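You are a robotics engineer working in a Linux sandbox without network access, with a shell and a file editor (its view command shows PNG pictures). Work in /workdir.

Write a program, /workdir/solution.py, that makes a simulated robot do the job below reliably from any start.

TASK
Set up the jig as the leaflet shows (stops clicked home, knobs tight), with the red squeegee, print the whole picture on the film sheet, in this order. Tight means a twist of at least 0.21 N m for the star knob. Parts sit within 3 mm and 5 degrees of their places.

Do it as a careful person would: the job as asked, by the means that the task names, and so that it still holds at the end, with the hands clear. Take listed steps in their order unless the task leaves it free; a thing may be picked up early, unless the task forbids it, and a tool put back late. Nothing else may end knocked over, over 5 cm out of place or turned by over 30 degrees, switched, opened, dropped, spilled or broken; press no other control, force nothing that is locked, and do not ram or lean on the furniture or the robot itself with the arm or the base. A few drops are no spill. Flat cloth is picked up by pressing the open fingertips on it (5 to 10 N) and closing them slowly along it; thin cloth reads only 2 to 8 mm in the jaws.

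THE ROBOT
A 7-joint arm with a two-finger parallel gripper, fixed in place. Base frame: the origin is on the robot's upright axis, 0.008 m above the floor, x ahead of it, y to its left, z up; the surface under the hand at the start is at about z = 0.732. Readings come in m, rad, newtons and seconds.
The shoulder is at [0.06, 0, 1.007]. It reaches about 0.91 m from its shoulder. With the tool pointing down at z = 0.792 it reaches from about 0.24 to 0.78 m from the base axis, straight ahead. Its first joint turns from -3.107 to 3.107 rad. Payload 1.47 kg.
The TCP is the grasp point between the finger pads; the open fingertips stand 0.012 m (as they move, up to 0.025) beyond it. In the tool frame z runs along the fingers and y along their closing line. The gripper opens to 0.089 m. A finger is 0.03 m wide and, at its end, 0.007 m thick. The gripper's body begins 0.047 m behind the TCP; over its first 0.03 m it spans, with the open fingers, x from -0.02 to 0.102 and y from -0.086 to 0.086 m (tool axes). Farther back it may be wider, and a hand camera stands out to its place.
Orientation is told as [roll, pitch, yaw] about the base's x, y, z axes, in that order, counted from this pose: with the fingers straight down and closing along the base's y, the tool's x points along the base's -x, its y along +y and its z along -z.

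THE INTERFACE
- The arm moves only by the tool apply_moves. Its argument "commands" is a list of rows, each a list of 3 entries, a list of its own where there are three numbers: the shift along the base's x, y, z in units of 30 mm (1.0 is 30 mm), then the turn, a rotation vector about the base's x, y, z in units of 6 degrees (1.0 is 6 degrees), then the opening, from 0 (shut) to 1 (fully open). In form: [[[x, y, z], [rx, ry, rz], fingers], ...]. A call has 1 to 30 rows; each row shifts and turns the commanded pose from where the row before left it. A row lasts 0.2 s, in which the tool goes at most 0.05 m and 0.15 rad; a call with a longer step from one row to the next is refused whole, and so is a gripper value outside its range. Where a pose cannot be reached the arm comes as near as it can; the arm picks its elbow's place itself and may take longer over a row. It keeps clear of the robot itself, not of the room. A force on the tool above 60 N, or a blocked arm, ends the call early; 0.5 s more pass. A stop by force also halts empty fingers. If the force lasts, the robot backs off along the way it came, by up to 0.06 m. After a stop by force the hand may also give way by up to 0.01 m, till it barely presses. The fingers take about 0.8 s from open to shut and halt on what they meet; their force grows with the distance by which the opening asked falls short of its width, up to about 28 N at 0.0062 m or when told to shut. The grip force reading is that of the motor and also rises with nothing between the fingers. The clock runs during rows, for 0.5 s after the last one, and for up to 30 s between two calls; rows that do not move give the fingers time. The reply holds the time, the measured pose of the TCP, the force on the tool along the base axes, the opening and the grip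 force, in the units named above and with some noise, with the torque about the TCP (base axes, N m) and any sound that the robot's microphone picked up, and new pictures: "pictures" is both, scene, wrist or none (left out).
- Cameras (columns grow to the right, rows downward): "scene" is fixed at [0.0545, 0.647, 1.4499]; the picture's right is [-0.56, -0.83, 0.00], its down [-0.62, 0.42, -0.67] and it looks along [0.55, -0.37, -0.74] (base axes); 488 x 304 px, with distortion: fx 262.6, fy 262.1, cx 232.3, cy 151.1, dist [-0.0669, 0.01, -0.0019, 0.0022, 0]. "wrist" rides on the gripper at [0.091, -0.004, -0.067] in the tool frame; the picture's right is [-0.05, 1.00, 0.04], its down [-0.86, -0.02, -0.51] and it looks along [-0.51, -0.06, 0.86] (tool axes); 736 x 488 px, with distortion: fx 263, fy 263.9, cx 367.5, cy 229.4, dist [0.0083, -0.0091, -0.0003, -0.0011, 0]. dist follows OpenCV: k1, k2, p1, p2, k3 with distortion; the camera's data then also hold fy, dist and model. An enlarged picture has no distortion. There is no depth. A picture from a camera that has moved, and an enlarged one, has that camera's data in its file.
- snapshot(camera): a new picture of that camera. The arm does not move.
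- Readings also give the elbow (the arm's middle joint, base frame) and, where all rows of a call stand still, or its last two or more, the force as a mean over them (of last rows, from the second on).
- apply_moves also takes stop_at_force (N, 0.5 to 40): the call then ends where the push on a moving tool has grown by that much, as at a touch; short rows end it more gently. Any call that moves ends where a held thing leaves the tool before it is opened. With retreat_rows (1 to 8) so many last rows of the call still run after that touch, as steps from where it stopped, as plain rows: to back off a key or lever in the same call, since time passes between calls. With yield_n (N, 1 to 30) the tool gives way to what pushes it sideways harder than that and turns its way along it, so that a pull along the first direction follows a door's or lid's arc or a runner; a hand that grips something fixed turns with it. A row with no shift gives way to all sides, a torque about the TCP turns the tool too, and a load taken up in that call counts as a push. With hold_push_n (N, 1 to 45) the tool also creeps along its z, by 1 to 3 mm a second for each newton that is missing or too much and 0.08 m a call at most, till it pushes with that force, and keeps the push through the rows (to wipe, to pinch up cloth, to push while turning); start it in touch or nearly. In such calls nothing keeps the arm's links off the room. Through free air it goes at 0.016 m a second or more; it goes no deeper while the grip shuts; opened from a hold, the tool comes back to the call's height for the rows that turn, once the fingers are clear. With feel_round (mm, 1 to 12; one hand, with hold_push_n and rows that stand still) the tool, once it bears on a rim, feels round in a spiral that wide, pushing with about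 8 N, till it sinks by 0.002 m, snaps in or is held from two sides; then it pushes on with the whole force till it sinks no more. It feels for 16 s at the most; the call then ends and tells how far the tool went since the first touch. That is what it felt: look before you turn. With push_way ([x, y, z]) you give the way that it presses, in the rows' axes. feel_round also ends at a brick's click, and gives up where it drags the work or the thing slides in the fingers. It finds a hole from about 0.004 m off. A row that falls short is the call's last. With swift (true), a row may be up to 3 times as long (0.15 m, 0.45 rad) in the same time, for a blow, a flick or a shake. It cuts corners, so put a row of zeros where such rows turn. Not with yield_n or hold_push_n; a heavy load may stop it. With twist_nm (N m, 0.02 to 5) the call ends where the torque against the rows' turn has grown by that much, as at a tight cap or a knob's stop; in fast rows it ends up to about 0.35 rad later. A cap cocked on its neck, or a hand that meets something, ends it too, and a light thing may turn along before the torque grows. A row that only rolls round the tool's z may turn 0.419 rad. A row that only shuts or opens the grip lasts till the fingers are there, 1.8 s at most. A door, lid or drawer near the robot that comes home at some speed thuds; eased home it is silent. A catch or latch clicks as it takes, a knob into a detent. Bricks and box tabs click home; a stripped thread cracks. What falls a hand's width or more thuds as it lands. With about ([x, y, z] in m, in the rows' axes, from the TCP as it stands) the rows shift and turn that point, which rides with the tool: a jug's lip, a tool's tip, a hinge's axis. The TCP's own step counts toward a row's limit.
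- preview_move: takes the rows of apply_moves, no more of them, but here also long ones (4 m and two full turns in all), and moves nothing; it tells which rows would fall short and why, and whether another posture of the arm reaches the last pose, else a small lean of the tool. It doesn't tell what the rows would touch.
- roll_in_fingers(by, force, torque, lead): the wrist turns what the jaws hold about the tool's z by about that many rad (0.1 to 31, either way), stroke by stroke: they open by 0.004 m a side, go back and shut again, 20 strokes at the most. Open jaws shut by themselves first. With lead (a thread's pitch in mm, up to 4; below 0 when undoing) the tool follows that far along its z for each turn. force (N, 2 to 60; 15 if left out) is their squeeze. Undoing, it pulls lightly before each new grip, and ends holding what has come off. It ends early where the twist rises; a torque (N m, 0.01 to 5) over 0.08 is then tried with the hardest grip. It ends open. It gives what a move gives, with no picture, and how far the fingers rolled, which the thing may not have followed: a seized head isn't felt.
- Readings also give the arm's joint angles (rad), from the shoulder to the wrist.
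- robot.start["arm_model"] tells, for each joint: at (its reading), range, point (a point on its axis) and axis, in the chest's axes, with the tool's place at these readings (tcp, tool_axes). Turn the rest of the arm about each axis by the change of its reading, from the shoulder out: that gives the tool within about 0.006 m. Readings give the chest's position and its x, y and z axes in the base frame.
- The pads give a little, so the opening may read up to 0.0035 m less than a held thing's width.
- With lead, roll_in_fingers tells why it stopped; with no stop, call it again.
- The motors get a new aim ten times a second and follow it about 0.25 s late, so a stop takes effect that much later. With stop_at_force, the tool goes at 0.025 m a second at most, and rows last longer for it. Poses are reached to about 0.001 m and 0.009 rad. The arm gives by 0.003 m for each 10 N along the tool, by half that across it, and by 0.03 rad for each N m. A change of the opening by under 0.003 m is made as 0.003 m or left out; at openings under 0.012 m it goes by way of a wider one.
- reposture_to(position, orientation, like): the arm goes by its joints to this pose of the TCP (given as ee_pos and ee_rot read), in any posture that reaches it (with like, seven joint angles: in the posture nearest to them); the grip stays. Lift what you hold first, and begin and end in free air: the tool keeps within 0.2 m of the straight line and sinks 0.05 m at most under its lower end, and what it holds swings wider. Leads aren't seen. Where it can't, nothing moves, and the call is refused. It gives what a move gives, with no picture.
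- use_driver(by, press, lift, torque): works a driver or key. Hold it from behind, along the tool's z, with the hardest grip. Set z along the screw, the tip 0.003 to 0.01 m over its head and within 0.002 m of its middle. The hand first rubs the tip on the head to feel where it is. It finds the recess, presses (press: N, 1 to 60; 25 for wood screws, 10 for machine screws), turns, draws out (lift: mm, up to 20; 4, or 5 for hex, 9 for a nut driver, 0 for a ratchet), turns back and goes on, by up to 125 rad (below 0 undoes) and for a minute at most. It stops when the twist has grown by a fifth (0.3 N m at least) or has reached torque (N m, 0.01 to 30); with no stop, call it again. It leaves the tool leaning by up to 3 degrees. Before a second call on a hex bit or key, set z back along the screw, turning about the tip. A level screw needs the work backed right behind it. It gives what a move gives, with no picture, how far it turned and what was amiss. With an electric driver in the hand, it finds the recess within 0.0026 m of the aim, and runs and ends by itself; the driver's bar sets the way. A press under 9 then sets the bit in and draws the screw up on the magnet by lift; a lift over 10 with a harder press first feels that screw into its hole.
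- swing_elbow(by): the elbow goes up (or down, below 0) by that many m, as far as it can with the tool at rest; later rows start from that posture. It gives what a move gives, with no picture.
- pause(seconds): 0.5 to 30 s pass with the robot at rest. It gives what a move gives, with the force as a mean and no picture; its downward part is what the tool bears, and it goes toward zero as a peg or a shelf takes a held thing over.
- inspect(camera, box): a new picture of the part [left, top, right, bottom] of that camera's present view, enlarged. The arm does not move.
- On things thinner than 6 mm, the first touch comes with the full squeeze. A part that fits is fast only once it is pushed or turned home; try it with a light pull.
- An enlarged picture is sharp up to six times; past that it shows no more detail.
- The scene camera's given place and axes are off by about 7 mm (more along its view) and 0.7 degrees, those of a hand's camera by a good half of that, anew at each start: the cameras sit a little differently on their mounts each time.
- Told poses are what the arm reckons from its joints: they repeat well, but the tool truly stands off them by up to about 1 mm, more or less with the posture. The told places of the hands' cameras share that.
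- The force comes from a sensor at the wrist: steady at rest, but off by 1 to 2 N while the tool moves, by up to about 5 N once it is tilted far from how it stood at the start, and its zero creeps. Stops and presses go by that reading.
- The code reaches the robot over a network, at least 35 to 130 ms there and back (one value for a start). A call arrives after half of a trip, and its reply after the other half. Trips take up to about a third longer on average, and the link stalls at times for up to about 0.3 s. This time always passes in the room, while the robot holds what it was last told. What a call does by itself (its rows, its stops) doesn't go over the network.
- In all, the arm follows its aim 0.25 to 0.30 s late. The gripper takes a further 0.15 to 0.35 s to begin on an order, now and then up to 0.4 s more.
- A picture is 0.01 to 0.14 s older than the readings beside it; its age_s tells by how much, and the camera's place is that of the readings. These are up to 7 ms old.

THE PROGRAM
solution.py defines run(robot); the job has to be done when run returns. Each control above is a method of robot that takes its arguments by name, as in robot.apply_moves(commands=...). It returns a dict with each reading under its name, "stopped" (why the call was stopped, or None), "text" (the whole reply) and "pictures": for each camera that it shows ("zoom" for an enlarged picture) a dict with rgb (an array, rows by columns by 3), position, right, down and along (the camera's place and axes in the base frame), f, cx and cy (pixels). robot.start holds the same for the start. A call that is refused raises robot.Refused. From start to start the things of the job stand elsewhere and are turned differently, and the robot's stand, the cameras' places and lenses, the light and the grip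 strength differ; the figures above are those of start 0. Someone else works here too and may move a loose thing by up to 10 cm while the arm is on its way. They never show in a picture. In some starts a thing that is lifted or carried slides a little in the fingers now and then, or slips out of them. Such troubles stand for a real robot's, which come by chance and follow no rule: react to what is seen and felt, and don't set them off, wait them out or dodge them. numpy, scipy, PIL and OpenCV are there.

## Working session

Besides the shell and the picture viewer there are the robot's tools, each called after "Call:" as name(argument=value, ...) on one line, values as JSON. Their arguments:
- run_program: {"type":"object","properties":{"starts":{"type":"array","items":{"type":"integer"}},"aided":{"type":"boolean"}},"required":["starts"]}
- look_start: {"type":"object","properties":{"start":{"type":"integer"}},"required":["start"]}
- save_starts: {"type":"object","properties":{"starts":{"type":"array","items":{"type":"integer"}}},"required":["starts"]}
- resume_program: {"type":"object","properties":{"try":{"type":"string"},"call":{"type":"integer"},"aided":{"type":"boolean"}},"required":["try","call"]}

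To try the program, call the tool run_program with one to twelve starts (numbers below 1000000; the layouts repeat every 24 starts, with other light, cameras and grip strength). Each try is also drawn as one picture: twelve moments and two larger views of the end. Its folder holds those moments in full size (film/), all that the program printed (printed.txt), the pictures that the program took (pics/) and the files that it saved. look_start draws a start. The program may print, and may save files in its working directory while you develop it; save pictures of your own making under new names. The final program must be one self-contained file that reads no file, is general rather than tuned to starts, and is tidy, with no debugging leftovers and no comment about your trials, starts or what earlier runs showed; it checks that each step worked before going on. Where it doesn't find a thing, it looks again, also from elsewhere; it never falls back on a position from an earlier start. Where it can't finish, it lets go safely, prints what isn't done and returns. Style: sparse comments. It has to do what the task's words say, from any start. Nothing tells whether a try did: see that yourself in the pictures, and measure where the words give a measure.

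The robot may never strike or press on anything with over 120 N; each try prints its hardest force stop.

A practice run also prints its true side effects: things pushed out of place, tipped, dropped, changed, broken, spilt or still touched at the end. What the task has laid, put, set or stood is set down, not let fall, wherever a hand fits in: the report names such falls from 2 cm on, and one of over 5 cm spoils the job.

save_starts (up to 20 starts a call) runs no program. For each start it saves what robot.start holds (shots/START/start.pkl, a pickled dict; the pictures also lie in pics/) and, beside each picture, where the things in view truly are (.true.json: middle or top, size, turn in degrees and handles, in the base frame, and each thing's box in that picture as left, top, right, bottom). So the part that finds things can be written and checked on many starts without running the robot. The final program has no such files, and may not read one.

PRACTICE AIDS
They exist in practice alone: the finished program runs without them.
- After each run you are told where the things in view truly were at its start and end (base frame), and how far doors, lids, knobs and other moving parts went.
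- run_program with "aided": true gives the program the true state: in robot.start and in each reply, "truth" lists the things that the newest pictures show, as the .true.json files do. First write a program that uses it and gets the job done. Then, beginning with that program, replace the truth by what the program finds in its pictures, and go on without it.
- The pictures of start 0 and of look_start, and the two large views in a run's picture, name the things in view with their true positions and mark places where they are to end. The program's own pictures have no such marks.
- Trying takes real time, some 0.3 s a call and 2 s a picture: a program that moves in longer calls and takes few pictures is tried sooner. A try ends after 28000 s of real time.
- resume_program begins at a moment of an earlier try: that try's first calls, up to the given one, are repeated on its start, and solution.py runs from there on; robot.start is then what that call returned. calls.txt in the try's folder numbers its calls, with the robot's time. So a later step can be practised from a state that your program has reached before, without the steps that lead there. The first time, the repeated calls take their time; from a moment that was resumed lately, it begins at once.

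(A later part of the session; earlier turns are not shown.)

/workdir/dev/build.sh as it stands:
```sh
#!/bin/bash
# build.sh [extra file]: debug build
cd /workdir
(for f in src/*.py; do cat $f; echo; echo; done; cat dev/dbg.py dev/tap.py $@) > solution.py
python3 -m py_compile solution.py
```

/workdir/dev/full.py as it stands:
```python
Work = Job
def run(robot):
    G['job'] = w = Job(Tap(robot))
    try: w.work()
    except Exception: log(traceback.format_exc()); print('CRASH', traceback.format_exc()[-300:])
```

```bash
cd /workdir && cat src/p_job.py
```

```text
TWIST = 0.3
PRINT_FORCE = 13.0


def both_ways(pose):
    return [pose, pose * Pose(R=rz(np.pi))]


class Job(Handler):
    def __init__(self, robot):
        super().__init__(robot)
        self.begun = []
        self.bare = None
        self.strokes = 0

    def is_caught(self):
        """Feels whether a pin holds the part from both sides."""
        arm, middle, felt = self.arm, self.arm.aim, []
        for side in (1, -1):
            arm.move(middle.shifted(side * 0.0027 * middle.R[:, 1]), 0.003, rest=2)
            felt.append(np.array([arm.pose.p, -arm.force]) @ middle.R[:, 1])
        arm.move(middle)
        play, force = felt[0] - felt[1]
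        log('caught', round(play * 1000, 1), round(force, 1))
        return force > 2 + 1000 * play

    def slip_on(self, tool, slack, depth):
        """Lowers the held part onto a pin that goes so deep into it, feeling for the hole if it lands on the tip."""
        arm = self.arm
        self.press(tool, 4, 0.004)
        for force, radius in ((6, 4), (12, 7)):
            found = arm.height_over(tool) < slack
            self.check_grip()
            found = found or arm.push(force, feel_round=radius)
            self.check_grip()
            log('slip_on', arm.height_over(tool))
            if found and (arm.height_over(tool) < 0.01 if depth > 0.02 else self.is_caught()):
                return
        raise Failed(f"the {self.held.kind} did not go on")

    def sits(self, kind, home):
        """Sees whether such a part is at its place; if so, it counts as part of the jig from now on."""
        near = [t for t in self.bench.all(kind) if norm((t.pose.p - home.p)[:2]) < 0.012]
        self.hover(home.p + (0.22 if kind in ROUND else 0.26) * UP)
        view = self.zoom(home.p, 0.035) if kind in ROUND else self.look()
        shot, thing = Shot(view, kind), Thing(kind, home)
        if kind in ROUND:
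            thing = fit_round(shot, view.project(home.p), home.p[2] - thing.rest_height, True)
        else:
            thing.quality = fit_outline([shot], thing, (0.005, 0.002, 0.001), least=0.5)
        off = norm(thing.pose.p - home.p) if kind in ROUND else np.abs(thing.pose(thing.corners) - home(thing.corners)).max()
        log('sits', kind, round(thing.quality, 2), off, off_truth(self, thing))
        if thing.quality < 0.6 or off > (0.0025 if kind == "screen" else 0.0035):
            for other in near:
                other.fixed, other.quality = False, 0.0
            return None
        thing.pose, thing.fixed = Pose(home.p, thing.pose.R), True
        self.bench.forget(*near)
        self.bench.things.append(thing)
        return thing

    def mount(self, kind, home, put):
        """Puts a part in its place, unless an earlier try has left one there."""
        there = home in self.begun and self.sits(kind, home)
        self.begun.append(home)
        if not there:
            put(kind, home)
            there = self.sits(kind, home)
        if not there:
            raise Failed(f"the {kind} is not at its place")
        return there

    def put_round(self, kind, home):
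        def places(thing, grip):
            pose = Pose(home.p, grip.axes)
            lowest = grip.tool(pose)(self.hand.points(grip.width)[:, :3])[:, 2].min()
            return self.turned(grip, pose.raised(max(0.0, self.jig.p[2] + 0.002 - lowest)))

        depth = {"stop": PIN_HEIGHT, "spacer": STUD_HEIGHT, "knob": 0.007}[kind]
        place = self.fetch(kind, places)
        self.arm.heard.clear()
        self.slip_on(self.carry(place, depth + 0.016), 0.0025, depth)
        self.release(Pose(home.p, place.R))

    def put_screen(self, kind, home):
        arm, clear = self.arm, self.jig.R @ vec(-0.0025, -0.0025, 0)
        tool = self.carry(self.fetch(kind, lambda thing, grip: [home.shifted(clear)]), 0.063)
        height = self.press(tool, 7, 0.004)
        log('screen down', height)
        self.check_grip()
        if not -0.005 < height < 0.012:
            raise Failed("the screen does not lie flat")
        arm.move(arm.aim.shifted(-clear + 0.0005 * UP), 0.001, stop_at_force=6)
        self.release(home)

    def put_bar(self, kind, home):
        place = self.fetch(kind, lambda thing, grip: both_ways(home))
        self.slip_on(self.carry(place, 0.039), 0.004, 0.023)
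        self.release(place)

    def fit_stop(self, home):
        def clicked():
            return any("snap" in sound for sound in arm.heard)

        arm, stop = self.arm, self.mount("stop", home, self.put_round)
        tool = self.poke(home.p + stop.rest_height * UP)
        stop.fixed = abs(self.press(tool, 15)) < 0.003
        for force in (20, 25, 30, 35, 40, 45, 45):
            if stop.fixed and not clicked():
                arm.push(force, 0.0004 * arm.force * (1, 1, 0))  # Giving way sideways keeps the push straight.
        if stop.fixed and not clicked():
            arm.move(arm.aim.raised(-0.006), 0.002)
        arm.move(tool.raised(0.04), 0.01)
        arm.rise(0.03)
        if not stop.fixed or not clicked():
            raise Failed("the stop did not click home")

    def fit_knob(self, home):
        arm, knob = self.arm, self.mount("knob", home, self.put_round)
        tools = [pinch(home.p, knob.pose.yaw + k * np.pi / 3, 0, 0.03, 0.007) for k in range(6)]
        tool = self.nearest(tools, self.hand.points(0.045), 0.002, [knob])
        self.travel(tool.raised(0.03), 0.045)
        if arm.move(tool, 0.005, rest=1, stop_at_force=6):
            raise Failed("the fingers met something beside the knob")
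        for _ in range(4):
            stopped = arm.screw(31, torque=TWIST)
            if stopped:
                break
        arm.rise(0.03)
        seated = home.raised(-0.0065)
        height = self.press(self.poke(home.p + knob.rest_height * UP).raised(-0.0065), 3)
        arm.rise(0.02)
        log('knob top', height)
        knob.pose = seated.raised(height)
        if "torque asked" not in (stopped or "") or abs(height) > 0.003:
            raise Failed("the knob is not tight")

    def square_screen(self, home):
        """Pushes the screen up to its stops from within, if it has left them."""
        arm = self.arm
        for _ in range(3):
            if self.sits("screen", home):
                return
            tool = self.poke(home.p + 0.002 * UP)
            if arm.move(tool, 0.005, stop_at_force=4):
                break
            for way in (0.09 * home.R[:, 1], 0.12 * home.R[:, 0]):
                arm.move(tool.shifted(way), 0.005, stop_at_force=10)
                arm.move(tool, 0.02)
        raise Failed("the screen is not at its stops")

    def stroke(self, place):
        """Draws the lip from the ink over the mesh. Returns whether it went all the way, pressing as it should."""
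        arm, tool = self.arm, self.carry(place, 0.04)
        free = arm.force[2]
        if not -0.008 < self.press(tool, 5, 0.004) < 0.012:
            raise Failed("the lip did not reach the mesh")
        arm.push(PRINT_FORCE, rest=7)
        push = PRINT_FORCE + float(np.clip(PRINT_FORCE - (arm.force[2] - free), -1, 4))
        stopped = arm.push(push, -0.19 * self.jig.R[:, 0], 0.0066, rest=0)
        pressed = arm.force[2] - free
        log('stroke', push, pressed, stopped)
        self.check_grip()
        arm.rise(0.045)
        return not stopped and pressed > 10.5

    def bare_share(self):
        """How much of the stencil's middle shows teal; ink drawn over it lessens that."""
        view, xs = self.look_down(self.jig([0, 0, 0.26])), np.arange(-0.05, 0.05, 0.001)
        plan, valid = view.plan(self.jig.raised(STRIP_HEIGHT), xs, xs, tint(view, "screen"))
        log('bare', plan[valid].mean())
        return plan[valid].mean()

    def put_back(self):
        """Sets the squeegee in its holder, the way round that it was if the arm can."""
        rack = max(both_ways(self.bench.all("holder")[0].pose.raised(0.057)),
                   key=lambda pose: (self.reach(pose * self.hold.inv()) is not None, pose.R[:, 0] @ self.origin.R[:, 0]))
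        self.slip_on(self.carry(rack, 0.06), 0.008, 0.04)
        self.release(rack)

    def print_picture(self):
        self.bare = self.bare or self.bare_share()
        place = self.fetch("squeegee", lambda thing, grip: both_ways(self.jig * Pose([0.108, 0, 0.0545])))
        for _ in range(4):
            if self.strokes < 2:
                self.strokes += self.stroke(place)
        self.put_back()
        if self.strokes < 2 or self.bare_share() > 0.85 * self.bare:
            self.strokes = 0
            raise Failed("the ink was not drawn over the whole stencil")

    def steps(self):
        def at(point, height):
            return self.jig * Pose(point + height * UP)

        yield "look over the table", self.survey, lambda: ()
        for k, pin in enumerate(PINS):
            yield f"stop {k + 1}", self.fit_stop, lambda: (at(pin, 0.0105),)
        yield "screen", self.mount, lambda: ("screen", at(0, 0.0155), self.put_screen)
        for k, stud in enumerate(STUDS):
            yield f"spacer {k + 1}", self.mount, lambda: ("spacer", at(stud, 0.0135), self.put_round)
        for k, stud in enumerate(STUDS[::2]):
            yield f"bar {k + 1}", self.mount, lambda: ("bar", at(stud * (0, 1, 0), 0.0325), self.put_bar)
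        yield "screen at its stops", self.square_screen, lambda: (at(0, 0.0155),)
        for k, stud in enumerate(STUDS):
            yield f"knob {k + 1}", self.fit_knob, lambda: (at(stud, 0.056),)
        yield "print", self.print_picture, lambda: ()

    def attempt(self, step, args, tries=10):
        """Returns None once the step has worked, else why its last try failed."""
        for _ in range(tries):
            try:
                step(*args)
                return None
            except (Failed, self.robot.Refused) as error:
                why = str(error)
                log('FAILED', step.__name__, why)
                snap(self)
            if step != self.let_go:
                self.attempt(self.let_go, (), 3)
        return why

    def withdraw(self):
        self.let_go() if self.held else self.arm.jaws(self.arm.opening)
        self.climb(self.arm.aim, self.arm.aim.raised(max(0.0, self.table + 0.22 - self.arm.aim.p[2])))

    def work(self):
        steps = self.steps()
        for k, (name, step, args) in enumerate(steps):
            if k < G.get('from', 0): continue
            log('STEP', k, name); k and save_state(self, f's{k}')
            why = self.attempt(step, args())
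            if why:
                self.attempt(self.withdraw, (), 2)
                print(f"Not done ({why}):", ", ".join([name] + [later for later, _, _ in steps]))
                return
        print("The jig is set up and the picture is printed.")
```

```bash
cd /workdir && cat src/m_job.py
```

```text
class Mover:
    """Moving over the table without touching anything."""

    def __init__(self, robot):
        self.robot = robot
        self.arm = Arm(robot)
        self.kin = self.arm.kin
        self.eye = Eye(self.arm)
        self.hand = Hand(self.eye.bracket)
        self.jig = self.bench = None
        self.table = 0.75
        self.held = self.hold = self.origin = None

    def outline(self, width, held=None, hold=None):
        """The points of the hand, and of what it holds, in the tool frame."""
        points = self.hand.points(width)
        if held is None:
            return points
        extra = hold(held.points())
        return np.r_[points, np.c_[extra, np.zeros(len(extra))]]

    def room(self, tool, points, skip=(), floor=0.0):
        """The gap that these points of the hand leave to the things. They may come close to a floor so high above the table."""
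        placed = tool(points[:, :3])
        above = np.min(placed[:, 2] - points[:, 3]) - self.table - floor
        if self.bench is None:
            return above - 0.12
        return self.bench.gap(placed, points[:, 3], (self.held, *skip), min(0.03, 10 * above))

    def reach(self, tool, margin=0.09):
        """The joint angles for the pose if the arm gets there with its forearm clear, else None."""
        q = None if self.kin.overreach(tool, 0.008) else self.kin.solve(tool, margin)
        if q is None or self.bench is None:
            return q
        _, points, axes = self.kin.forward(q)
        wrist = self.kin.wrist(points, axes)
        forearm = np.linspace(wrist, wrist + axes[4] * ((points[3] - wrist) @ axes[4]), 12)
        skip = [self.held, *self.bench.all("column")]
        clear = wrist[2] > self.table + 0.08 and self.bench.gap(forearm, np.full(12, 0.075), skip) > 0
        return q if clear else None

    def way(self, goal, opening):
        """Straight up, across by the joints at the lowest height that is clear, and straight down."""
        arm, kin = self.arm, self.kin
        points = self.outline(arm.width, self.held, self.hold)
        posture = kin.solve(goal, 0.0)
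        for top in min(arm.aim.p[2], goal.p[2]) + np.arange(0, 0.42, 0.015) if posture is not None else ():
            a, b = (kin.drawn_in(pose.raised(max(0.0, top - pose.p[2]))) for pose in (arm.aim, goal))
            first, last = kin.solve(a, 0.0, arm.joints), kin.solve(b, 0.08, posture)
            if last is None or self.room(b, self.hand.points(opening), floor=0.03) < 0.008:
                continue
            first = arm.joints if first is None else first
            path = np.linspace(first, last, int(np.abs(last - first) @ vec(45, 40, 30, 30, 15, 15, 8)) + 2)
            if all(self.room(kin.forward(q)[0], points, floor=0.038) > 0.014 for q in path):
                return top, last
        raise Failed("no clear way")

    def climb(self, a, b):
        """Goes up or down from a to b, nearer to the shoulder where the arm is too short."""
        path = [self.arm.aim]
        for pose in self.arm.line(a, b, 0.025 if self.held else 0.035):
            path += self.arm.line(path[-1], self.kin.drawn_in(pose))
        return self.arm.follow(path[1:], 1)

    def travel(self, goal, opening=None):
        """Goes to the pose; the fingers take the opening before the hand comes down."""
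        arm = self.arm
        top, joints = self.way(goal, arm.width if opening is None else opening)
        stopped = self.climb(arm.aim, arm.aim.raised(top - arm.aim.p[2])) if top > arm.aim.p[2] else None
        if not stopped or stopped == OUT_OF_REACH:
            stopped = arm.glide(joints)
        if not stopped and opening not in (None, arm.opening):
            arm.jaws(opening)
        stopped = stopped or self.climb(Pose([*goal.p[:2], arm.aim.p[2]], arm.aim.R), goal)
        if stopped or norm(arm.pose.p - goal.p) > 0.015:
            raise Failed(f"the arm did not arrive ({stopped})")
        if arm.catch_up():
            arm.move(goal, rest=1)

    def nearest(self, tools, points, room, skip=()):
        """Of these poses, one that has room and is reached with little turning of the wrist; the earlier the better."""
        costs = []
        for k, tool in enumerate(tools):
            q = self.reach(tool) if self.room(tool, points, skip) > room else None
            if q is not None:
                costs.append((abs(q[6] - self.arm.joints[6]) + 6 * k / len(tools), k))
        if not costs:
            raise Failed("the hand has no room there")
        return tools[min(costs)[1]]

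    def poke(self, point, onward=0.0):
        """Brings the shut fingertips over the point, with room to shift onward. Returns the tool's pose that has them on it."""
        tools, points = [], self.hand.points(0.0)
        for lean, k in itertools.product((0, 0.15, -0.15, 0.3, -0.3), range(8)):
            R = tool_axes(self.jig.yaw + k * np.pi / 4, lean)
            tools.append(Pose(point + 0.008 * UP - R @ vec(-0.013 * np.sign(lean), 0, tip_reach(0)), R))
        if np.any(onward):
            tools = [tool for tool in tools if self.room(tool.shifted(onward), points) > 0.003]
        tool = self.nearest(tools, points, 0.003)
        self.travel(tool.raised(0.01), 0.0)
        return tool.raised(-0.008)

    def press(self, tool, force, step=0.002):
        """Presses down toward the pose. Returns how far above it the tool was stopped."""
        self.arm.move(tool.raised(-0.006 - 0.0005 * force), step, stop_at_force=force)
        return self.arm.height_over(tool)


class Looker(Mover):
    """Finding the things."""

    searches = 0

    def look(self):
        view = self.eye.look()
        return self.bench.balance(view) if self.bench else view

    def zoom(self, point, radius):
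        return self.bench.balance(self.eye.zoom(point, radius))

    def hover(self, place):
        """Puts the camera there, looking down."""
        bearing = self.kin.bearing(place)
        for lean, roll in itertools.product((0.45, 0.2, 0.0, 0.7, -0.2), (0, 1.2, -1.2, 2.4, -2.4)):
            tool = self.eye.tool_for(place, tool_axes(bearing + np.pi + roll, lean))
            if self.room(tool, self.hand.points(OPEN), floor=0.04) > 0.015 and self.reach(tool, 0.2) is not None:
                return self.travel(tool, OPEN)
        raise Failed("no pose to look from")

    def look_down(self, place):
        self.hover(place)
        return self.look()

    def views_from(self, places):
        for place in places:
            try:
                yield self.look_down(place)
            except Failed:
                continue

    def find_jig(self):
        z = 0.758
        hints = [spot_jig(view, z) for view in (View(self.robot.start["pictures"]["scene"]), self.eye.lens)]
        spots = [pose.p for _, pose in sorted(hints, key=lambda hint: -hint[0])]
        spots += [self.kin.shoulder + 0.45 * level(bearing) for bearing in (0.3, -0.4, 1.0, -1.1)]
        for view in self.views_from(vec(spot[0], spot[1], z + 0.36) for spot in spots):
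            guess = spot_jig(view, z)[1]
            fits = [fit_jig([view], guess * flip, (8, 4, 2)) for flip in (Pose(), Pose([-0.016, 0, 0], rz(np.pi)))]
            jig, _, share = max(fits, key=lambda fit: fit[2])
            if share > 0.85:
                views = [view, *self.views_round(jig)]
                if self.calibrate(views, jig):
                    return views
        raise Failed("the jig is not to be seen")

    def views_round(self, jig):
        self.table = jig.p[2] - PLATE_HEIGHT
        yaw = self.kin.bearing(jig.p) + np.pi
        for roll, x, y, h, lean in ((-1.4, 0.02, 0.05, 0.16, 0), (-2.5, 0.06, -0.03, 0.16, 0), (-0.1, 0.03, 0, 0.18, -0.2),
                                    (1.4, 0.02, -0.05, 0.16, 0), (2.5, 0.05, 0.03, 0.16, 0)):
            tool = Pose(jig([x, y, h]), tool_axes(yaw + roll, lean))
            if self.kin.solve(tool) is not None:
                self.travel(tool)
                yield self.look()

    def calibrate(self, views, jig, felt=False):
        """Pictures from all round fix both the jig's pose and the camera's true place. Returns whether they agree."""
        jig, calibration, share = fit_jig(views, jig, (14, 6, 3, 2), felt)
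        log('jig', share, jig.p, jig.yaw, calibration.mount.p, turn_of(calibration.mount.R), calibration.offsets, jig_truth(jig))
        if share > 0.85:
            self.jig, self.eye.calibration, self.table = jig, calibration, jig.p[2] - PLATE_HEIGHT
            leaflets = self.bench.all("leaflet") if self.bench else []
            self.bench = Bench(jig, self.kin.shoulder)
            self.bench.things += leaflets
        return share > 0.85

    def find_leaflet(self):
        for roll, y in ((2.75, 0.03), (2.5, -0.03), (-2.6, 0)):
            place = self.jig([0.04, y, 0.28])
            tool = Pose(place, tool_axes(self.kin.bearing(place) + np.pi + roll, -0.5))
            if not self.bench.all("leaflet") and self.reach(tool) is not None:
                self.travel(tool)
                self.bench.find_leaflet(self.look())
        if not self.bench.all("leaflet"):
            raise Failed("the leaflet is not to be seen")

    def survey(self):
        views = self.find_jig()
        self.find_leaflet()
        height = self.press(self.poke(self.jig([0.13, 0, 0])), 3)
        log('plate', height, self.arm.force)
        if abs(height) > 0.006 or not self.calibrate(views, self.jig.raised(height), True):
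            raise Failed("the jig is not where it was seen")
        places = ((0.05, 0.37), (0.25, -0.12), (0.22, -0.40), (-0.06, -0.45), (-0.14, -0.18))
        views = [*self.views_from(self.jig([x, y, 0.31]) for x, y in places), self.bench.balance(views[0])]
        squeegee = self.bench.find_squeegee(views)
        if squeegee:
            views += self.views_from([squeegee.pose.p + 0.28 * UP])
            self.bench.find_squeegee(views[-1:])
        for view in views:
            self.bench.update(view)
        for kind, count in {"squeegee": 1, **PARTS}.items():
            if len(self.bench.all(kind)) < count and not self.search(kind, count) and kind not in ROUND:
                raise Failed(f"no {kind} is to be seen")

    def search(self, kind, count=1):
        """Looks over the table bit by bit, beginning under the hand. Returns whether so many loose ones are found."""
        height, hunches = 0.24 if kind in ROUND else 0.3, []
        here = vec(*self.arm.pose.p[:2], self.jig.p[2] + height)
        self.searches += 1
        offset = 0.04 * level(2.4 * self.searches) * (self.searches > 1)
        places = [self.jig([x, y, height]) + offset for x in (-0.13, 0.06, 0.25) for y in np.arange(-0.58, 0.6, 0.185)]
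        for view in self.views_from(sorted(places + [here], key=lambda p: norm(p - here))):
            if kind not in ROUND:
                self.locate(kind, view)
            hunches += [t for t in self.bench.update(view) if t.kind == kind and kind in ROUND]
            if len(self.bench.loose(kind)) >= count:
                return True
        return self.follow_up(hunches)

    def follow_up(self, hunches):
        """Looks closely at what might be a part, the likeliest first. Returns whether one of them is."""
        tried = self.bench.all(*ROUND)
        for thing in sorted(hunches, key=lambda t: -t.quality)[:15]:
            if all(norm(t.pose.p - thing.pose.p) > 0.015 for t in tried):
                tried.append(thing)
                thing.fallen = True
                try:
                    self.hover(thing.pose.p + 0.21 * UP)
                    self.refit(thing)
                except Failed:
                    thing.quality = 0.0
        best = max((t for t in tried if t in hunches), key=lambda t: t.quality, default=None)
        if best and best.quality:
            self.bench.things.append(best)
        return best in self.bench.things

    def locate(self, kind, first):
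        """Measures from several sides how a large thing lies, if the view shows one that is not yet known."""
        patch = self.bench.stray_patch(self.bench.stray_shot(first, kind))
        if not patch:
            return
        view = next(self.views_from([patch[0] + 0.28 * UP]), first)
        middle, yaw = self.bench.stray_patch(self.bench.stray_shot(view, kind)) or patch
        middles = [view.on_level(view.project(middle), self.table + height) for height in (0.01, 0.035, 0.06, 0.085)]
        views = [view, *self.views_aslant(Thing(kind, Pose(middles[2], rz(yaw))))]
        shots = [self.bench.stray_shot(view, kind) for view in views]
        thing = max((fit for middle in middles for fit in fit_fallen(shots, middle, yaw)), key=lambda fit: fit.quality)
        shots = [shot.only(self.bench.unhidden(shot.view, thing)) for shot in shots]
        thing.quality = fit_outline(shots, thing, (0.003, 0.002, 0.001), least=0.5, **ANYHOW)
        log('located', kind, round(thing.quality, 2), len(shots), (self.jig.local(thing.pose.p) * 1000).round(), thing.pose.R[2].round(2), off_truth(self, thing))
        if thing.quality > 0.5:
            thing.fallen = True
            self.bench.things.append(thing)

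    def views_aslant(self, thing):
        for side in thing.pose.yaw + np.arange(4) * np.pi / 2:
            try:
                self.travel(self.vantage(thing, 0.33, lambda way: abs(wrap(heading(way) - side)) < 0.5), OPEN)
                yield self.look() if thing.kind == "screen" else self.zoom(thing.pose.p, 0.16)
            except Failed:
                continue

    def fit(self, thing, farthest=0.005, **freedom):
        """A copy of the thing, fitted to a new picture; the share of it in view; and that picture."""
        view = self.zoom(thing.pose.p, 0.035) if thing.kind in ROUND else self.look()
        shot, fits = Shot(view, thing.kind, self.bench.unhidden(view, thing)), []
        reaches = [0.005, 0.002, 0.001]
        while reaches[0] <= farthest and not any(fit.quality > 0.85 for fit in fits):
            fits.append(Thing(thing.kind, thing.pose))
            fits[-1].quality = fit_outline([shot], fits[-1], reaches, **freedom)
            reaches.insert(0, 2 * reaches[0])
        new = max(fits, key=lambda fit: fit.quality)
        if thing.kind != "screen":
            new.quality = min(new.quality, shot.cover(new)[1])
        log('fit', thing.kind, round(new.quality, 2), round(shot.cover(thing)[0], 2), ((new.pose.p - thing.pose.p) * 1000).round(1), round(norm(turn_of(new.pose.R @ thing.pose.R.T)), 2), off_truth(self, new))
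        return new, shot.cover(thing)[0], view

    def refit(self, thing):
        if thing.kind in ROUND:
            view = self.zoom(thing.pose.p, 0.035)
            shot = Shot(view, thing.kind, self.bench.unhidden(view, thing))
            new = fit_round(shot, view.project(thing.pose.p), self.bench.ground(thing.pose.p))
            log('fit', thing.kind, round(new.quality, 2), 'z', new.pose.R[2, 2].round(1), ((new.pose.p - thing.pose.p) * 1000).round(1), off_truth(self, new))
        elif thing.kind == "squeegee" and not (thing.fallen or thing.lying):
            new, _, view = self.fit(thing, 0.02, move=rocking_move, spread=(0.002, 0.002, 0.02, 0.1))
        else:
            new, _, view = self.fit(thing, 0.01)
        if new.quality < (0.42 if thing.fallen else 0.55):
            thing.quality = 0.0
            raise Failed(f"the {thing.kind} is not where it was")
        self.bench.shift(thing, new)
        return view

    def recheck(self, thing):
        """Sees that the thing has not been moved, as far as it shows from here. Returns its fit and the picture."""
        new, shown, view = self.fit(thing)
        aside = norm(np.cross(new.pose.p - thing.pose.p, unit(thing.pose.p - view.pose.p)))
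        if shown > 0.4 and (new.quality < 0.45 or aside > (0.003 if thing.kind in ROUND else 0.005)):
            thing.quality = 0.0
            raise Failed(f"the {thing.kind} is not where it was")
        return new, view

    def vantage(self, thing, distance, wanted):
        """A pose from which the camera has a free, slanting view of the thing."""
        tools = []
        for slope, k in itertools.product((0.85, 1.05, 0.65, 1.3), range(16)):
            way = np.cos(slope) * level(k * np.pi / 8) + np.sin(slope) * UP
            ray = thing.pose.p + np.arange(0.02, 0.2, 0.004)[:, None] * way
            if wanted(way) and self.bench.gap(ray, np.full(len(ray), 0.008), [thing]) > 0:
                tools.append(self.eye.tool_for(thing.pose.p + distance * way, tool_axes(heading(-way), slope - 0.95)))
        return self.nearest(tools, self.hand.points(OPEN), 0.015)

    def find_hole(self, thing, view):
        """Tells a part's ends apart: the hole shows as a dark spot amid one of them."""
        seen = thing
        if thing.lying:
            try:
                tool = self.vantage(thing, 0.22, lambda way: abs(way @ thing.pose.R[:, 2]) > 0.47)
            except Failed:
                return
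            self.travel(tool, OPEN)
            seen, view = self.recheck(thing)
        end = np.sign(seen.pose.local(view.pose.p)[2])
        xs = np.arange(-28, 29) * 0.25 * MM
        face = view.plan(seen.pose * Pose([0, 0, ROUND[thing.kind][1] / 2 * end]), xs, xs)[0].mean(2)
        face, r = cv2.GaussianBlur(face, (0, 0), 1.5), np.hypot(xs[:, None], xs)
        share = np.percentile(face[r < 0.0025], 15) / np.percentile(face[(r > 0.0045) & (r < 0.006)], 25)
        thing.way_known = share < 0.7 or 0.9 < share < 1.2 or thing.failures > 1
        if thing.way_known and (share < 0.8) == (end > 0):
            thing.pose = thing.pose * Pose(R=TOOL_DOWN)
        log('hole', share, way_truth(thing))

    def find(self, kind):
        """A loose thing of this kind, as it is seen now from above. What has fallen on the jig comes first."""
        def rank(t):
            on_jig = within(*self.jig.local(t.pose.p)[:2], PLATE, 0.01)
            return t.failures + max(0, 0.8 - t.quality) + norm(t.pose.p - self.arm.pose.p) - 3 * on_jig

        for _ in range(5):
            if not self.bench.loose(kind) and not self.search(kind):
                break
            thing = min(self.bench.loose(kind), key=rank)
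            place = thing.pose.p + (0.21 if kind in ROUND else 0.28) * UP + 0.04 * bool(thing.failures) * level(2 * thing.failures)
            thing.quality = min(thing.quality, 0.8)
            self.bench.update(self.look_down(place))
            if thing in self.bench.things and not (thing.fallen and thing.failures > 1):
                try:
                    view = self.refit(thing)
                    if not thing.way_known and (kind == "stop" or kind == "knob" and not thing.lying):
                        self.find_hole(thing, view)
                    if kind == "screen" and not thing.way_known:
                        raise Failed("the ink's end is not to be told")
                    return thing
                except Failed:
                    thing.failures += 1
            if thing.failures > 1 or thing not in self.bench.things:
                self.bench.forget(thing)
                if kind not in ROUND and len(self.bench.all(kind)) < PARTS.get(kind, 1):
                    self.locate(kind, self.look())
        raise Failed(f"no {kind} is clearly seen")
```

```bash
cd /workdir && cat src/n_handle.py src/b_arm.py
```

```text
class Handler(Looker):
    """Taking things and putting them down."""

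    def strain(self, tool, points, skip, least):
        """What it costs to have the hand there, as tight places and stretched joints do."""
        room = self.room(tool, points, skip)
        q = self.reach(tool) if room > least else None
        if q is None:
            return np.inf
        return 200 * max(0.0, 0.006 - room) + 0.05 * abs(q[6]) + max(0.0, 0.7 - q[3]) + 2 * max(0.0, 0.35 - abs(q[5]), q[3] - 2.8)

    def effort(self, thing, grip, skip=()):
        """What it costs to take the thing with this grip; sets how wide the fingers open for it."""
        least = np.inf
        for slack, extra in ((0.014, 0), (0.007, 0.4)):
            if extra < least:
                cost = extra + self.strain(grip.tool(thing.pose), self.hand.points(grip.width + slack), [thing, *skip], 0.002)
                if cost < least:
                    least, grip.opening = cost, grip.width + slack
        return grip.cost + least

    def best_grip(self, thing, grips, most):
        best = None
        for grip in sorted(grips, key=lambda g: g.cost):
            effort = self.effort(thing, grip) if grip.cost < most else np.inf
            if effort < most:
                most, best = effort, grip
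        return best

    def choose(self, thing, grips, places, most=3.0):
        """The best grip and place that go together, or None. places(grip) gives poses for the thing."""
        best = None
        for grip in sorted(grips, key=lambda g: g.cost):
            effort = self.effort(thing, grip) if grip.cost < most else np.inf
            for place in places(grip) if effort < most else ():
                cost = effort + self.strain(grip.tool(place), self.hand.points(grip.width + 0.009), [thing], 0.0015)
                cost += 0.03 * norm(turn_of(place.R @ thing.pose.R.T))
                if cost < most:
                    most, best = cost, (grip, place)
        return best

    def tight_grip(self, thing):
        """The rough grip that leaves the hand most room."""
        def badness(x):
            grip = rough_grip(thing, *x)
            tool = grip.tool(thing.pose)
            room = self.room(tool, self.hand.points(grip.width + 0.007), [thing])
            possible = room > 0.002 and self.reach(tool) is not None
            return grip.cost + 500 * (max(0.0, 0.005 - room) + self.kin.overreach(tool, 0.009)) + 2 * (not possible)

        bounds = [(-np.pi, np.pi), (-0.8, 0.9)] + [(-1, 1)] * 3
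        for seed in range(0 if thing.kind == "screen" else 3):
            grip = rough_grip(thing, *differential_evolution(badness, bounds, maxiter=45, popsize=10, polish=False,
                                                             seed=seed + 4 * thing.failures).x)
            if self.effort(thing, grip) < np.inf:
                return grip
        return None

    def turned(self, grip, pose, count=12):
        """The pose turned about the upright in steps that square the hand with the jig."""
        first = self.jig.yaw - tool_yaw(grip.tool(pose).R)
        return [Pose(pose.p, rz(first + k * 2 * np.pi / count) @ pose.R) for k in range(count)]

    def free_spots(self, thing):
        """Bare places of the table within easy reach, the best first."""
        spots = []
        for x, y in itertools.product(np.arange(-0.12, 0.32, 0.025), np.arange(-0.6, 0.55, 0.025)):
            spot = self.bench.top([x, y, 0])
            if 0.3 < self.kin.radius(spot) < 0.68:
                gap = self.bench.gap(spot[None], np.zeros(1), [thing], 0.08)
                if gap > 0.035:
                    spots.append((0.1 * norm(spot - thing.pose.p) + 0.1 * abs(self.kin.radius(spot) - 0.5) - gap, spot))
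        return [spot for _, spot in sorted(spots, key=lambda s: s[0])]

    def take(self, thing, grip):
        arm, tool = self.arm, grip.tool(thing.pose)
        thing.failures += 1
        self.travel(tool.shifted(0.038 * unit(UP - tool.R[2, 1] * tool.R[:, 1] * (not grip.rough))), grip.opening)
        if thing.failures % 2:
            self.recheck(thing)
        thing.bad_grips.append(tool.R)
        if arm.move(tool, 0.005, rest=1, stop_at_force=6) and arm.height_over(tool) > 0.003:
            raise Failed(f"the fingers met something beside the {thing.kind}")
        arm.jaws(0.0)
        if not (0.012 if grip.rough else grip.width - 0.0045) < arm.width < grip.width + 0.003:
            arm.jaws(max(grip.opening, arm.width + 0.006))
            raise Failed(f"the fingers missed the {thing.kind}")
        self.held, self.hold = thing, slide(grip.hold, arm.pose.inv() * tool)
        self.origin = thing.pose
        thing.failures, thing.bad_grips = 0, []

    def check_grip(self):
        if self.arm.width < 0.008:
            raise Failed(f"the {self.held.kind} slipped out")

    def has_slid(self):
        """Sees how a large thing sits between the pads. Small ones show too little, and are felt into place."""
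        thing, tool = self.held, self.arm.pose
        self.check_grip()
        if thing.kind in ROUND:
            return False
        thing.pose = tool * self.hold
        new = self.fit(thing, 0.04, spread=(0.002, 0.0003, 0.002, 0.003, 0.05, 0.003),
                       move=lambda _, x: tool * Pose(x[:3], turn(x[3:6])) * self.hold)[0]
        hold = slide(self.hold, tool.inv() * new.pose * self.hold.inv())
        shift = np.linalg.norm(hold(thing.corners) - self.hold(thing.corners), axis=1).max()
        log('slid', shift, off_truth(self, thing))
        if new.quality < 0.6 or shift < 0.004:
            return False
        thing.pose, self.hold = tool * hold, hold
        return True

    def carry(self, place, height, look=True):
        """Brings the held thing that high above the place. Returns the tool's pose that has it at the place."""
        for _ in range(3):
            self.travel((place * self.hold.inv()).raised(height))
            if not (look and self.has_slid()):
                return place * self.hold.inv()
        raise Failed(f"the {self.held.kind} keeps sliding in the fingers")

    def release(self, place):
        thing = self.held
        self.arm.jaws(self.arm.width + 0.009)
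        thing.pose, thing.fallen, self.held = place, False, None
        self.arm.rise(0.045)
        return thing

    def set_down(self, place, look=True):
        self.press(self.carry(place, 0.06 if self.held.kind in ("screen", "squeegee") else 0.03, look), 4, 0.003)
        self.check_grip()
        self.release(place)

    def drag(self, thing):
        """Draws a thing that leaves the fingers no room a little way into the open, pressing on its top."""
        spots = [thing.pose([x, 0, 0]) for x in ((0, 0.07, -0.07, 0.1, -0.1) if thing.kind == "bar" else (0,))]
        ways = heading(thing.pose.R[:, 2]) + vec(0, np.pi) if thing.lying else thing.pose.yaw + np.arange(8) * np.pi / 4
        drags = [(spot, 0.025 * level(way)) for spot in spots for way in ways]
        drags.sort(key=lambda drag: -self.bench.gap(sum(drag)[None], np.zeros(1), [thing], 0.1))
        for spot, shift in drags[:len(drags) // 3 + 1]:
            try:
                tool = self.poke(spot + thing.rest_height * UP, shift)
            except Failed:
                continue
            self.press(tool, 4)
            self.arm.push(5, shift)
            self.arm.rise(0.04)
            return self.bench.forget(thing)
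        raise Failed(f"no way to take the {thing.kind}")

    def rearrangements(self, thing):
        """Grips that get a thing nearer to standing right, or at least away, each with the axes that it will rest in."""
        grip = self.best_grip(thing, righting_grips(thing), 2.5 if thing.kind == "squeegee" else 1.5)
        if grip:
            yield grip, grip.axes
        grip = thing.kind != "squeegee" and (self.best_grip(thing, plain_grips(thing), 1.5) or self.tight_grip(thing))
        if grip:
            yield grip, thing.pose.R if thing.kind in ROUND else grip.axes

    def make_room(self, thing, neighbours=True):
        """Moves the thing to a bare place where a working grip can be taken; else moves what hems it in."""
        def good(pose):
            there = Thing(thing.kind, pose)
            if self.bench.gap(pose(points), np.zeros(len(points)), [thing]) < 0.015 or not self.bench.bears(pose(points)):
                return False
            grips = [g for g in working_grips(there) or righting_grips(there) if g.cost < 0.1 or thing.kind == "squeegee"]
            return there.upside_down or any(self.effort(there, g, [thing]) < g.cost + 0.4 for g in grips)

        points, grip = thing.points(), None
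        for grip, axes in self.rearrangements(thing):
            rise = Thing(thing.kind, Pose(R=axes)).rest_height
            for spot in self.free_spots(thing)[:40]:
                places = list(filter(good, (Pose(spot + rise * UP, rz(k * np.pi / 6) @ axes) for k in range(12))))
                plan = self.choose(thing, [grip], lambda _: places, np.inf)
                if plan:
                    self.take(thing, grip)
                    return self.set_down(plan[1], look=not grip.rough)
        near = [(t.distance(thing.pose(points)).min(), k, t) for k, t in enumerate(self.bench.all("bar", *ROUND))
                if not t.fixed and t is not thing]
        thing.failures += 1
        if neighbours and not grip and near and min(near)[0] < 0.05 and thing.failures % 4:
            return self.make_room(min(near)[2], False)
        return self.drag(thing)

    def fetch(self, kind, places):
        """Takes up a thing of this kind so that it can go to one of places(thing, grip). Returns that place."""
        for _ in range(4):
            thing = self.find(kind)
            on_film = thing.lying and within(*self.jig.local(thing.pose.p)[:2], FILM, 0.02)
            grips = [] if kind == "stop" and (on_film or not thing.way_known) else working_grips(thing)
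            plan = self.choose(thing, grips, lambda grip: places(thing, grip))
            if plan:
                self.take(thing, plan[0])
                return plan[1]
            self.make_room(thing)
        raise Failed(f"no way to take the {kind}")

    def let_go(self):
        """Puts back what is still held, or looks where it fell, and lifts the hand clear."""
        arm, thing = self.arm, self.held
        arm.jaws(arm.opening)
        if thing and arm.width < 0.008:
            self.bench.forget(thing)
            self.held = None
            arm.jaws(0.016)
        arm.rise(0.06 if arm.pose.p[2] < self.table + 0.11 else 0.0)
        if self.held:
            thing.way_known = False
            self.set_down(self.origin)
        elif thing:
            self.search(thing.kind, len(self.bench.loose(thing.kind)) + 1)
OUT_OF_REACH = "out of reach"


class Arm:
    def __init__(self, robot):
        self.robot = robot
        self.kin = Kinematics(robot.start)
        self.heard = []
        self.read(robot.start)
        self.aim = self.pose
        self.opening = OPEN

    def read(self, reply):
        self.reply = reply
        self.pose = Pose(reply["ee_pos"], Rotation.from_euler("xyz", reply["ee_rot"]).as_matrix() @ TOOL_DOWN)
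        self.width = reply["grip_width"]
        self.force = np.array(reply["force"])
        self.torque = np.array(reply["ft_torque"])
        self.joints = np.array(reply["joint angles"])
        self.heard += [line for line in reply["text"].splitlines() if line.startswith("heard")]
        return reply

    def row(self, a, b):
        return [((b.p - a.p) / 0.03).tolist(), (np.degrees(turn_of(b.R @ a.R.T)) / 6).tolist(),
                float(np.clip(self.opening / OPEN, 0, 1))]

    def follow(self, path, rest=0, **options):
        """Runs through the poses, one a row. Returns why the arm stopped early, or None."""
        path = list(path) + [path[-1]] * rest
        for i in range(0, len(path), 30):
            part = path[i:i + 30]
            rows = [self.row(a, b) for a, b in zip([self.aim] + part, part)]
            self.read(self.robot.apply_moves(commands=rows, **options))
            self.aim = part[-1]
            if self.reply["stopped"] or OUT_OF_REACH in self.reply["text"]:
                self.aim = self.pose
                return self.reply["stopped"] or OUT_OF_REACH
        return None

    @staticmethod
    def line(a, b, step=0.04, swing=0.13):
        spin = turn_of(b.R @ a.R.T)
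        n = int(max(norm(b.p - a.p) / step, norm(spin) / swing)) + 1
        return [Pose(a.p + s * (b.p - a.p), turn(s * spin) @ a.R) for s in np.arange(1, n + 1) / n]

    def move(self, goal, step=0.04, swing=0.13, rest=0, **options):
        return self.follow(self.line(self.aim, goal, step, swing), rest, **options)

    def height_over(self, pose):
        return self.pose.p[2] - pose.p[2]

    def catch_up(self):
        """Takes the aim anew if it has drifted, as it does while the tool keeps a push. Call it at rest in free air."""
        drifted = norm(self.pose.p - self.aim.p) > 0.0018 or norm(turn_of(self.pose.R @ self.aim.R.T)) > 0.012
        if drifted:
            self.aim = self.pose
        return drifted

    def rise(self, height):
        self.move(self.aim.raised(height), 0.015, rest=2)
        self.catch_up()

    def push(self, force, aside=0.0, step=0.003, rest=2, **options):
        return self.move(self.aim.shifted(aside), step, rest=rest, hold_push_n=force, push_way=[0, 0, -1], **options)

    def screw(self, angle, **options):
        """Turns what stands between the fingers. Returns why it stopped, or None."""
        self.read(self.robot.roll_in_fingers(by=angle, lead=float(np.sign(angle)), **options))
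        self.aim, self.opening = self.pose, self.width
        return self.reply["stopped"]

    def jaws(self, opening):
        self.opening = opening
        self.follow([self.aim])

    def glide(self, q):
        """Goes to these joint angles, in stages that are nearly straight. Returns why it stopped, or None."""
        first = self.joints
        path = [self.kin.forward(step)[0] for step in np.linspace(first, q, 9)]
        bulge = max(norm(pose.p - point) for pose, point in zip(path, np.linspace(path[0].p, path[-1].p, 9)))
        sag = min(path[0].p[2], path[-1].p[2]) - min(pose.p[2] for pose in path)
        if bulge > 0.08 or sag > 0.025:
            return self.glide((first + q) / 2) or self.glide(q)
        angles = Rotation.from_matrix(path[-1].R @ TOOL_DOWN).as_euler("xyz")
        try:
            self.read(self.robot.reposture_to(position=path[-1].p.tolist(), orientation=angles.tolist(), like=q.tolist()))
        except self.robot.Refused:
            return self.follow([pose for a, b in zip([self.aim] + path[1:], path[1:]) for pose in self.line(a, b, 0.03, 0.1)], 1)
        self.aim = self.pose if self.reply["stopped"] else path[-1]
        log('strayed', np.abs(self.joints - q).max()) if np.abs(self.joints - q).max() > 0.3 else 0
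        return self.reply["stopped"]
```

```bash
cd /workdir && cat dev/tap.py dev/dbg.py && dev/build.sh dev/full.py && ls runs | tail -5 && df -h /workdir | tail -1
```

```text
import sys, traceback
np.set_printoptions(suppress=True, precision=4, linewidth=200)
_log = open('log.txt', 'w')
G = {'n': 0, 'truth': None, 'job': None}
def log(*a):
    print(*a, file=_log, flush=True)
_print = print
def print(*a, **k):
    _print(*a, **k)
    if 'file' not in k: _print('>>', *a, file=_log, flush=True)
class Tap:
    def __init__(s, r):
        s.r = r; s.start = r.start; s.Refused = r.Refused; G['truth'] = r.start.get('truth')
    def __getattr__(s, name):
        def call(**kw):
            G['n'] += 1
            who = '/'.join(f.name for f in traceback.extract_stack()[:-1] if f.filename == __file__ and f.name not in ('run', '_run', 'follow', '<lambda>', 'work', 'attempt', 'fetch', 'move', 'look', 'zoom', 'fit'))
            try: d = inject(s.r, name, kw) or getattr(s.r, name)(**kw)
            except s.Refused as e:
                log(G['n'], who, name, 'REFUSED', e, np.round(kw.get('like', 0), 2)); G['n'] -= 1; raise
            if 'truth' in d: G['truth'] = d['truth']
            job = G['job']
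            if 'ee_pos' in d:
                J = getattr(job, 'jig', None) or Pose()
                known = ('time_s', 'ee_', 'force:', 'ft_', 'grip_', 'grasp_', 'joint', 'elbow', 'chest')
                extra = [l for l in d['text'].splitlines() if not l.startswith(known)]
                o = {k: (len(v) if k == 'commands' else np.round(v, 3).tolist()) for k, v in kw.items() if name != 'reposture_to'}
                log(G['n'], f"{d['time_s']:.0f}s", who, '' if name == 'apply_moves' else name, ' '.join(f'{k[:7]}={v}' for k, v in o.items()), 'p', (J.local(d['ee_pos']) * 1000).round(1), 'r', d['ee_rot'],
                    'F', (np.array(d['force']) @ J.R).round(1), 'T', (np.array(d['ft_torque']) @ J.R).round(2), f"w{d['grip_width']*1000:.1f} g{d['grasp_force']}", 'q', np.round(d['joint angles'], 1), *extra)
            for cam, pic in (d.get('pictures') or {}).items():
                a = job.arm; m = job.eye.calibration.mount; J = getattr(job, 'jig', None) or Pose()
                nm = f"i{G['n']:04d}"
                pickle.dump(dict(pic, rgb=cv2.imencode('.jpg', pic['rgb'], [cv2.IMWRITE_JPEG_QUALITY, 98, cv2.IMWRITE_JPEG_SAMPLING_FACTOR, cv2.IMWRITE_JPEG_SAMPLING_FACTOR_444])[1], p=a.pose.p, R=a.pose.R, width=a.width, q=a.joints, mount=(m.p, m.R), offsets=job.eye.calibration.offsets, axes=a.kin.forward(a.joints)[1:], jig=(J.p, J.R), truth=d.get('truth'), who=who, cam=kw.get('camera'), kind=cam), open(nm + '.pkl', 'wb'))
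                log(G['n'], who, 'PIC', nm)
            return d
        return call
def save_state(w, name):
    d = dict(jig=(w.jig.p, w.jig.R), mount=(w.eye.calibration.mount.p, w.eye.calibration.mount.R), offsets=w.eye.calibration.offsets, colours=w.bench.colours, aim=(w.arm.aim.p, w.arm.aim.R), opening=w.arm.opening, n=G['n'],
             things=[(t.kind, t.pose.p, t.pose.R, t.quality, np.abs(t.corners).max() / np.abs(np.concatenate(PIECES[t.kind])).max(), t.fixed, t.way_known) for t in w.bench.things],
             start={k: v for k, v in w.robot.start.items()}, held=w.held and (w.bench.things.index(w.held), w.hold.p, w.hold.R, w.origin.p, w.origin.R, 0))
    d['start'] = dict(d['start'], pictures={k: dict(v, rgb=v['rgb'].shape) for k, v in d['start']['pictures'].items()}); pickle.dump(d, open(name + '.state', 'wb')); log('STATE', name, 'after call', G['n'])
def load_state(robot, blob, cls=None):
    d = pickle.loads(blob); r = Tap(robot); now = r.start; r.start = d['start']
    for v in r.start['pictures'].values():
        if isinstance(v['rgb'], tuple): v['rgb'] = np.zeros(v['rgb'], np.uint8)
    w = G['job'] = (cls or Work)(r); w.arm.read(now if 'ee_pos' in now else r.pause(seconds=0.5)); w.arm.aim = Pose(*d['aim']); w.arm.opening = d['opening']; G['n'] += d['n']
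    w.jig = Pose(*d['jig']); w.table = w.jig.p[2] - PLATE_HEIGHT; w.eye.calibration = calib(d); w.bench = Bench(w.jig, w.kin.shoulder); w.bench.colours = d['colours']; w.bench.things = []
    for k, p, R, q, size, f, wk in d['things']:
        t = Thing(k, Pose(p, R), q, size); t.fixed, t.way_known = f, wk; w.bench.things.append(t)
    if d.get('held'): i, p, R, op, oR, w.span = d['held']; w.held, w.hold, w.origin = w.bench.things[i], Pose(p, R), Pose(op, oR)
    save_state(w, 's0')
    return w
def truth_of(t):
    c = [x for x in G['truth'] or [] if x['name'].endswith(t.kind)]
    return min(c, key=lambda x: norm(x['centre'] - t.pose.p)) if c else None
def scene_zoom(w, p, half=41):
    S = View(w.robot.start['pictures']['scene']); c = np.clip(S.project(p), [half + 1, half * .63 + 1], S.size - [half + 1, half * .63 + 1])
    w.robot.inspect(camera='scene', box=[int(c[0] - half), int(c[1] - half * .63), int(c[0] + half), int(c[1] + half * .63)])
def off_truth(w, t):
    x = truth_of(t)
    if not x: return ''
    d = np.array(x['centre']) - t.pose.p
    return f"TRUE-off {'tool' if w.held else 'jig'} {((d @ (w.arm.pose.R if w.held else w.jig.R)) * 1000).round(1)} tilt {x['tilt']}"
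def way_truth(t):
    x = truth_of(t)
    return x and f"TRUE-way {level(np.radians(x['yaw'])) @ t.pose.R[:, 2]:.2f}"
def snap(w):
    w.robot.snapshot(camera='wrist'); scene_zoom(w, w.arm.pose.p, 60)
def jig_truth(jig):
    return any(t['name'] == 'film sheet' for t in G['truth'] or []) and f"TRUE-off {(jig.local(true_jig(G['truth']).p) * 1000).round(1)}"
def inject(r, name, kw):
    w = G['job']; D = G.get('drop')
    if not D or name != 'reposture_to' or not w.held or D.get(w.held.kind, 0) <= 0: return None
    rng = G.setdefault('rng', np.random.default_rng(int(abs(w.jig.p.sum()) * 1e7) + G.get('seed', 0)))
    if rng.random() > D.get('p', 1): return None
    D[w.held.kind] -= 1; a = w.arm
    P = [w.kin.forward(q)[0] for q in np.linspace(a.joints, kw['like'], 200)]; path = [a.aim]
    for p in P:
        if norm(p.p - path[-1].p) > 0.042 or norm(turn_of(p.R @ path[-1].R.T)) > 0.11: path.append(p)
    path += [P[-1]]; k = int(rng.uniform(*D.get('span', (0, 0.9))) * (len(path) - 1)); path += [P[-1]] * 6
    rows = [a.row(p, q) for p, q in zip(path, path[1:])][:k + 5]
    for row in rows[k:]: row[2] = min(1.0, (a.width + 0.008) / OPEN)
    for i in range(0, len(rows), 30): r.apply_moves(commands=rows[i:i + 30]); G['n'] += 1
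    d = r.apply_moves(commands=[[[0, 0, 0], [0, 0, 0], 0.0]]); log('INJECTED', w.held.kind, k, len(path) - 7)
    return dict(d, stopped='the held thing left the tool (injected)')


import pickle, time
def true_jig(truth):
    f = [t for t in truth if t['name'] == 'film sheet'][0]
    c = np.array(f['own_corners']); e = c[2] + c[3] - c[0] - c[1]
    return Pose(c.mean(0), rz(heading(e))) * Pose([0.008, 0, 0])
def calib(d):
    return Calibration(np.r_[d['mount'][0], turn_of(d['mount'][1]), d.get('offsets', np.zeros(7))])
041_start73
042_start52
043_start52
044_start20
045_start20
/dev/vda        252G  7.2G   75G   9% /
```

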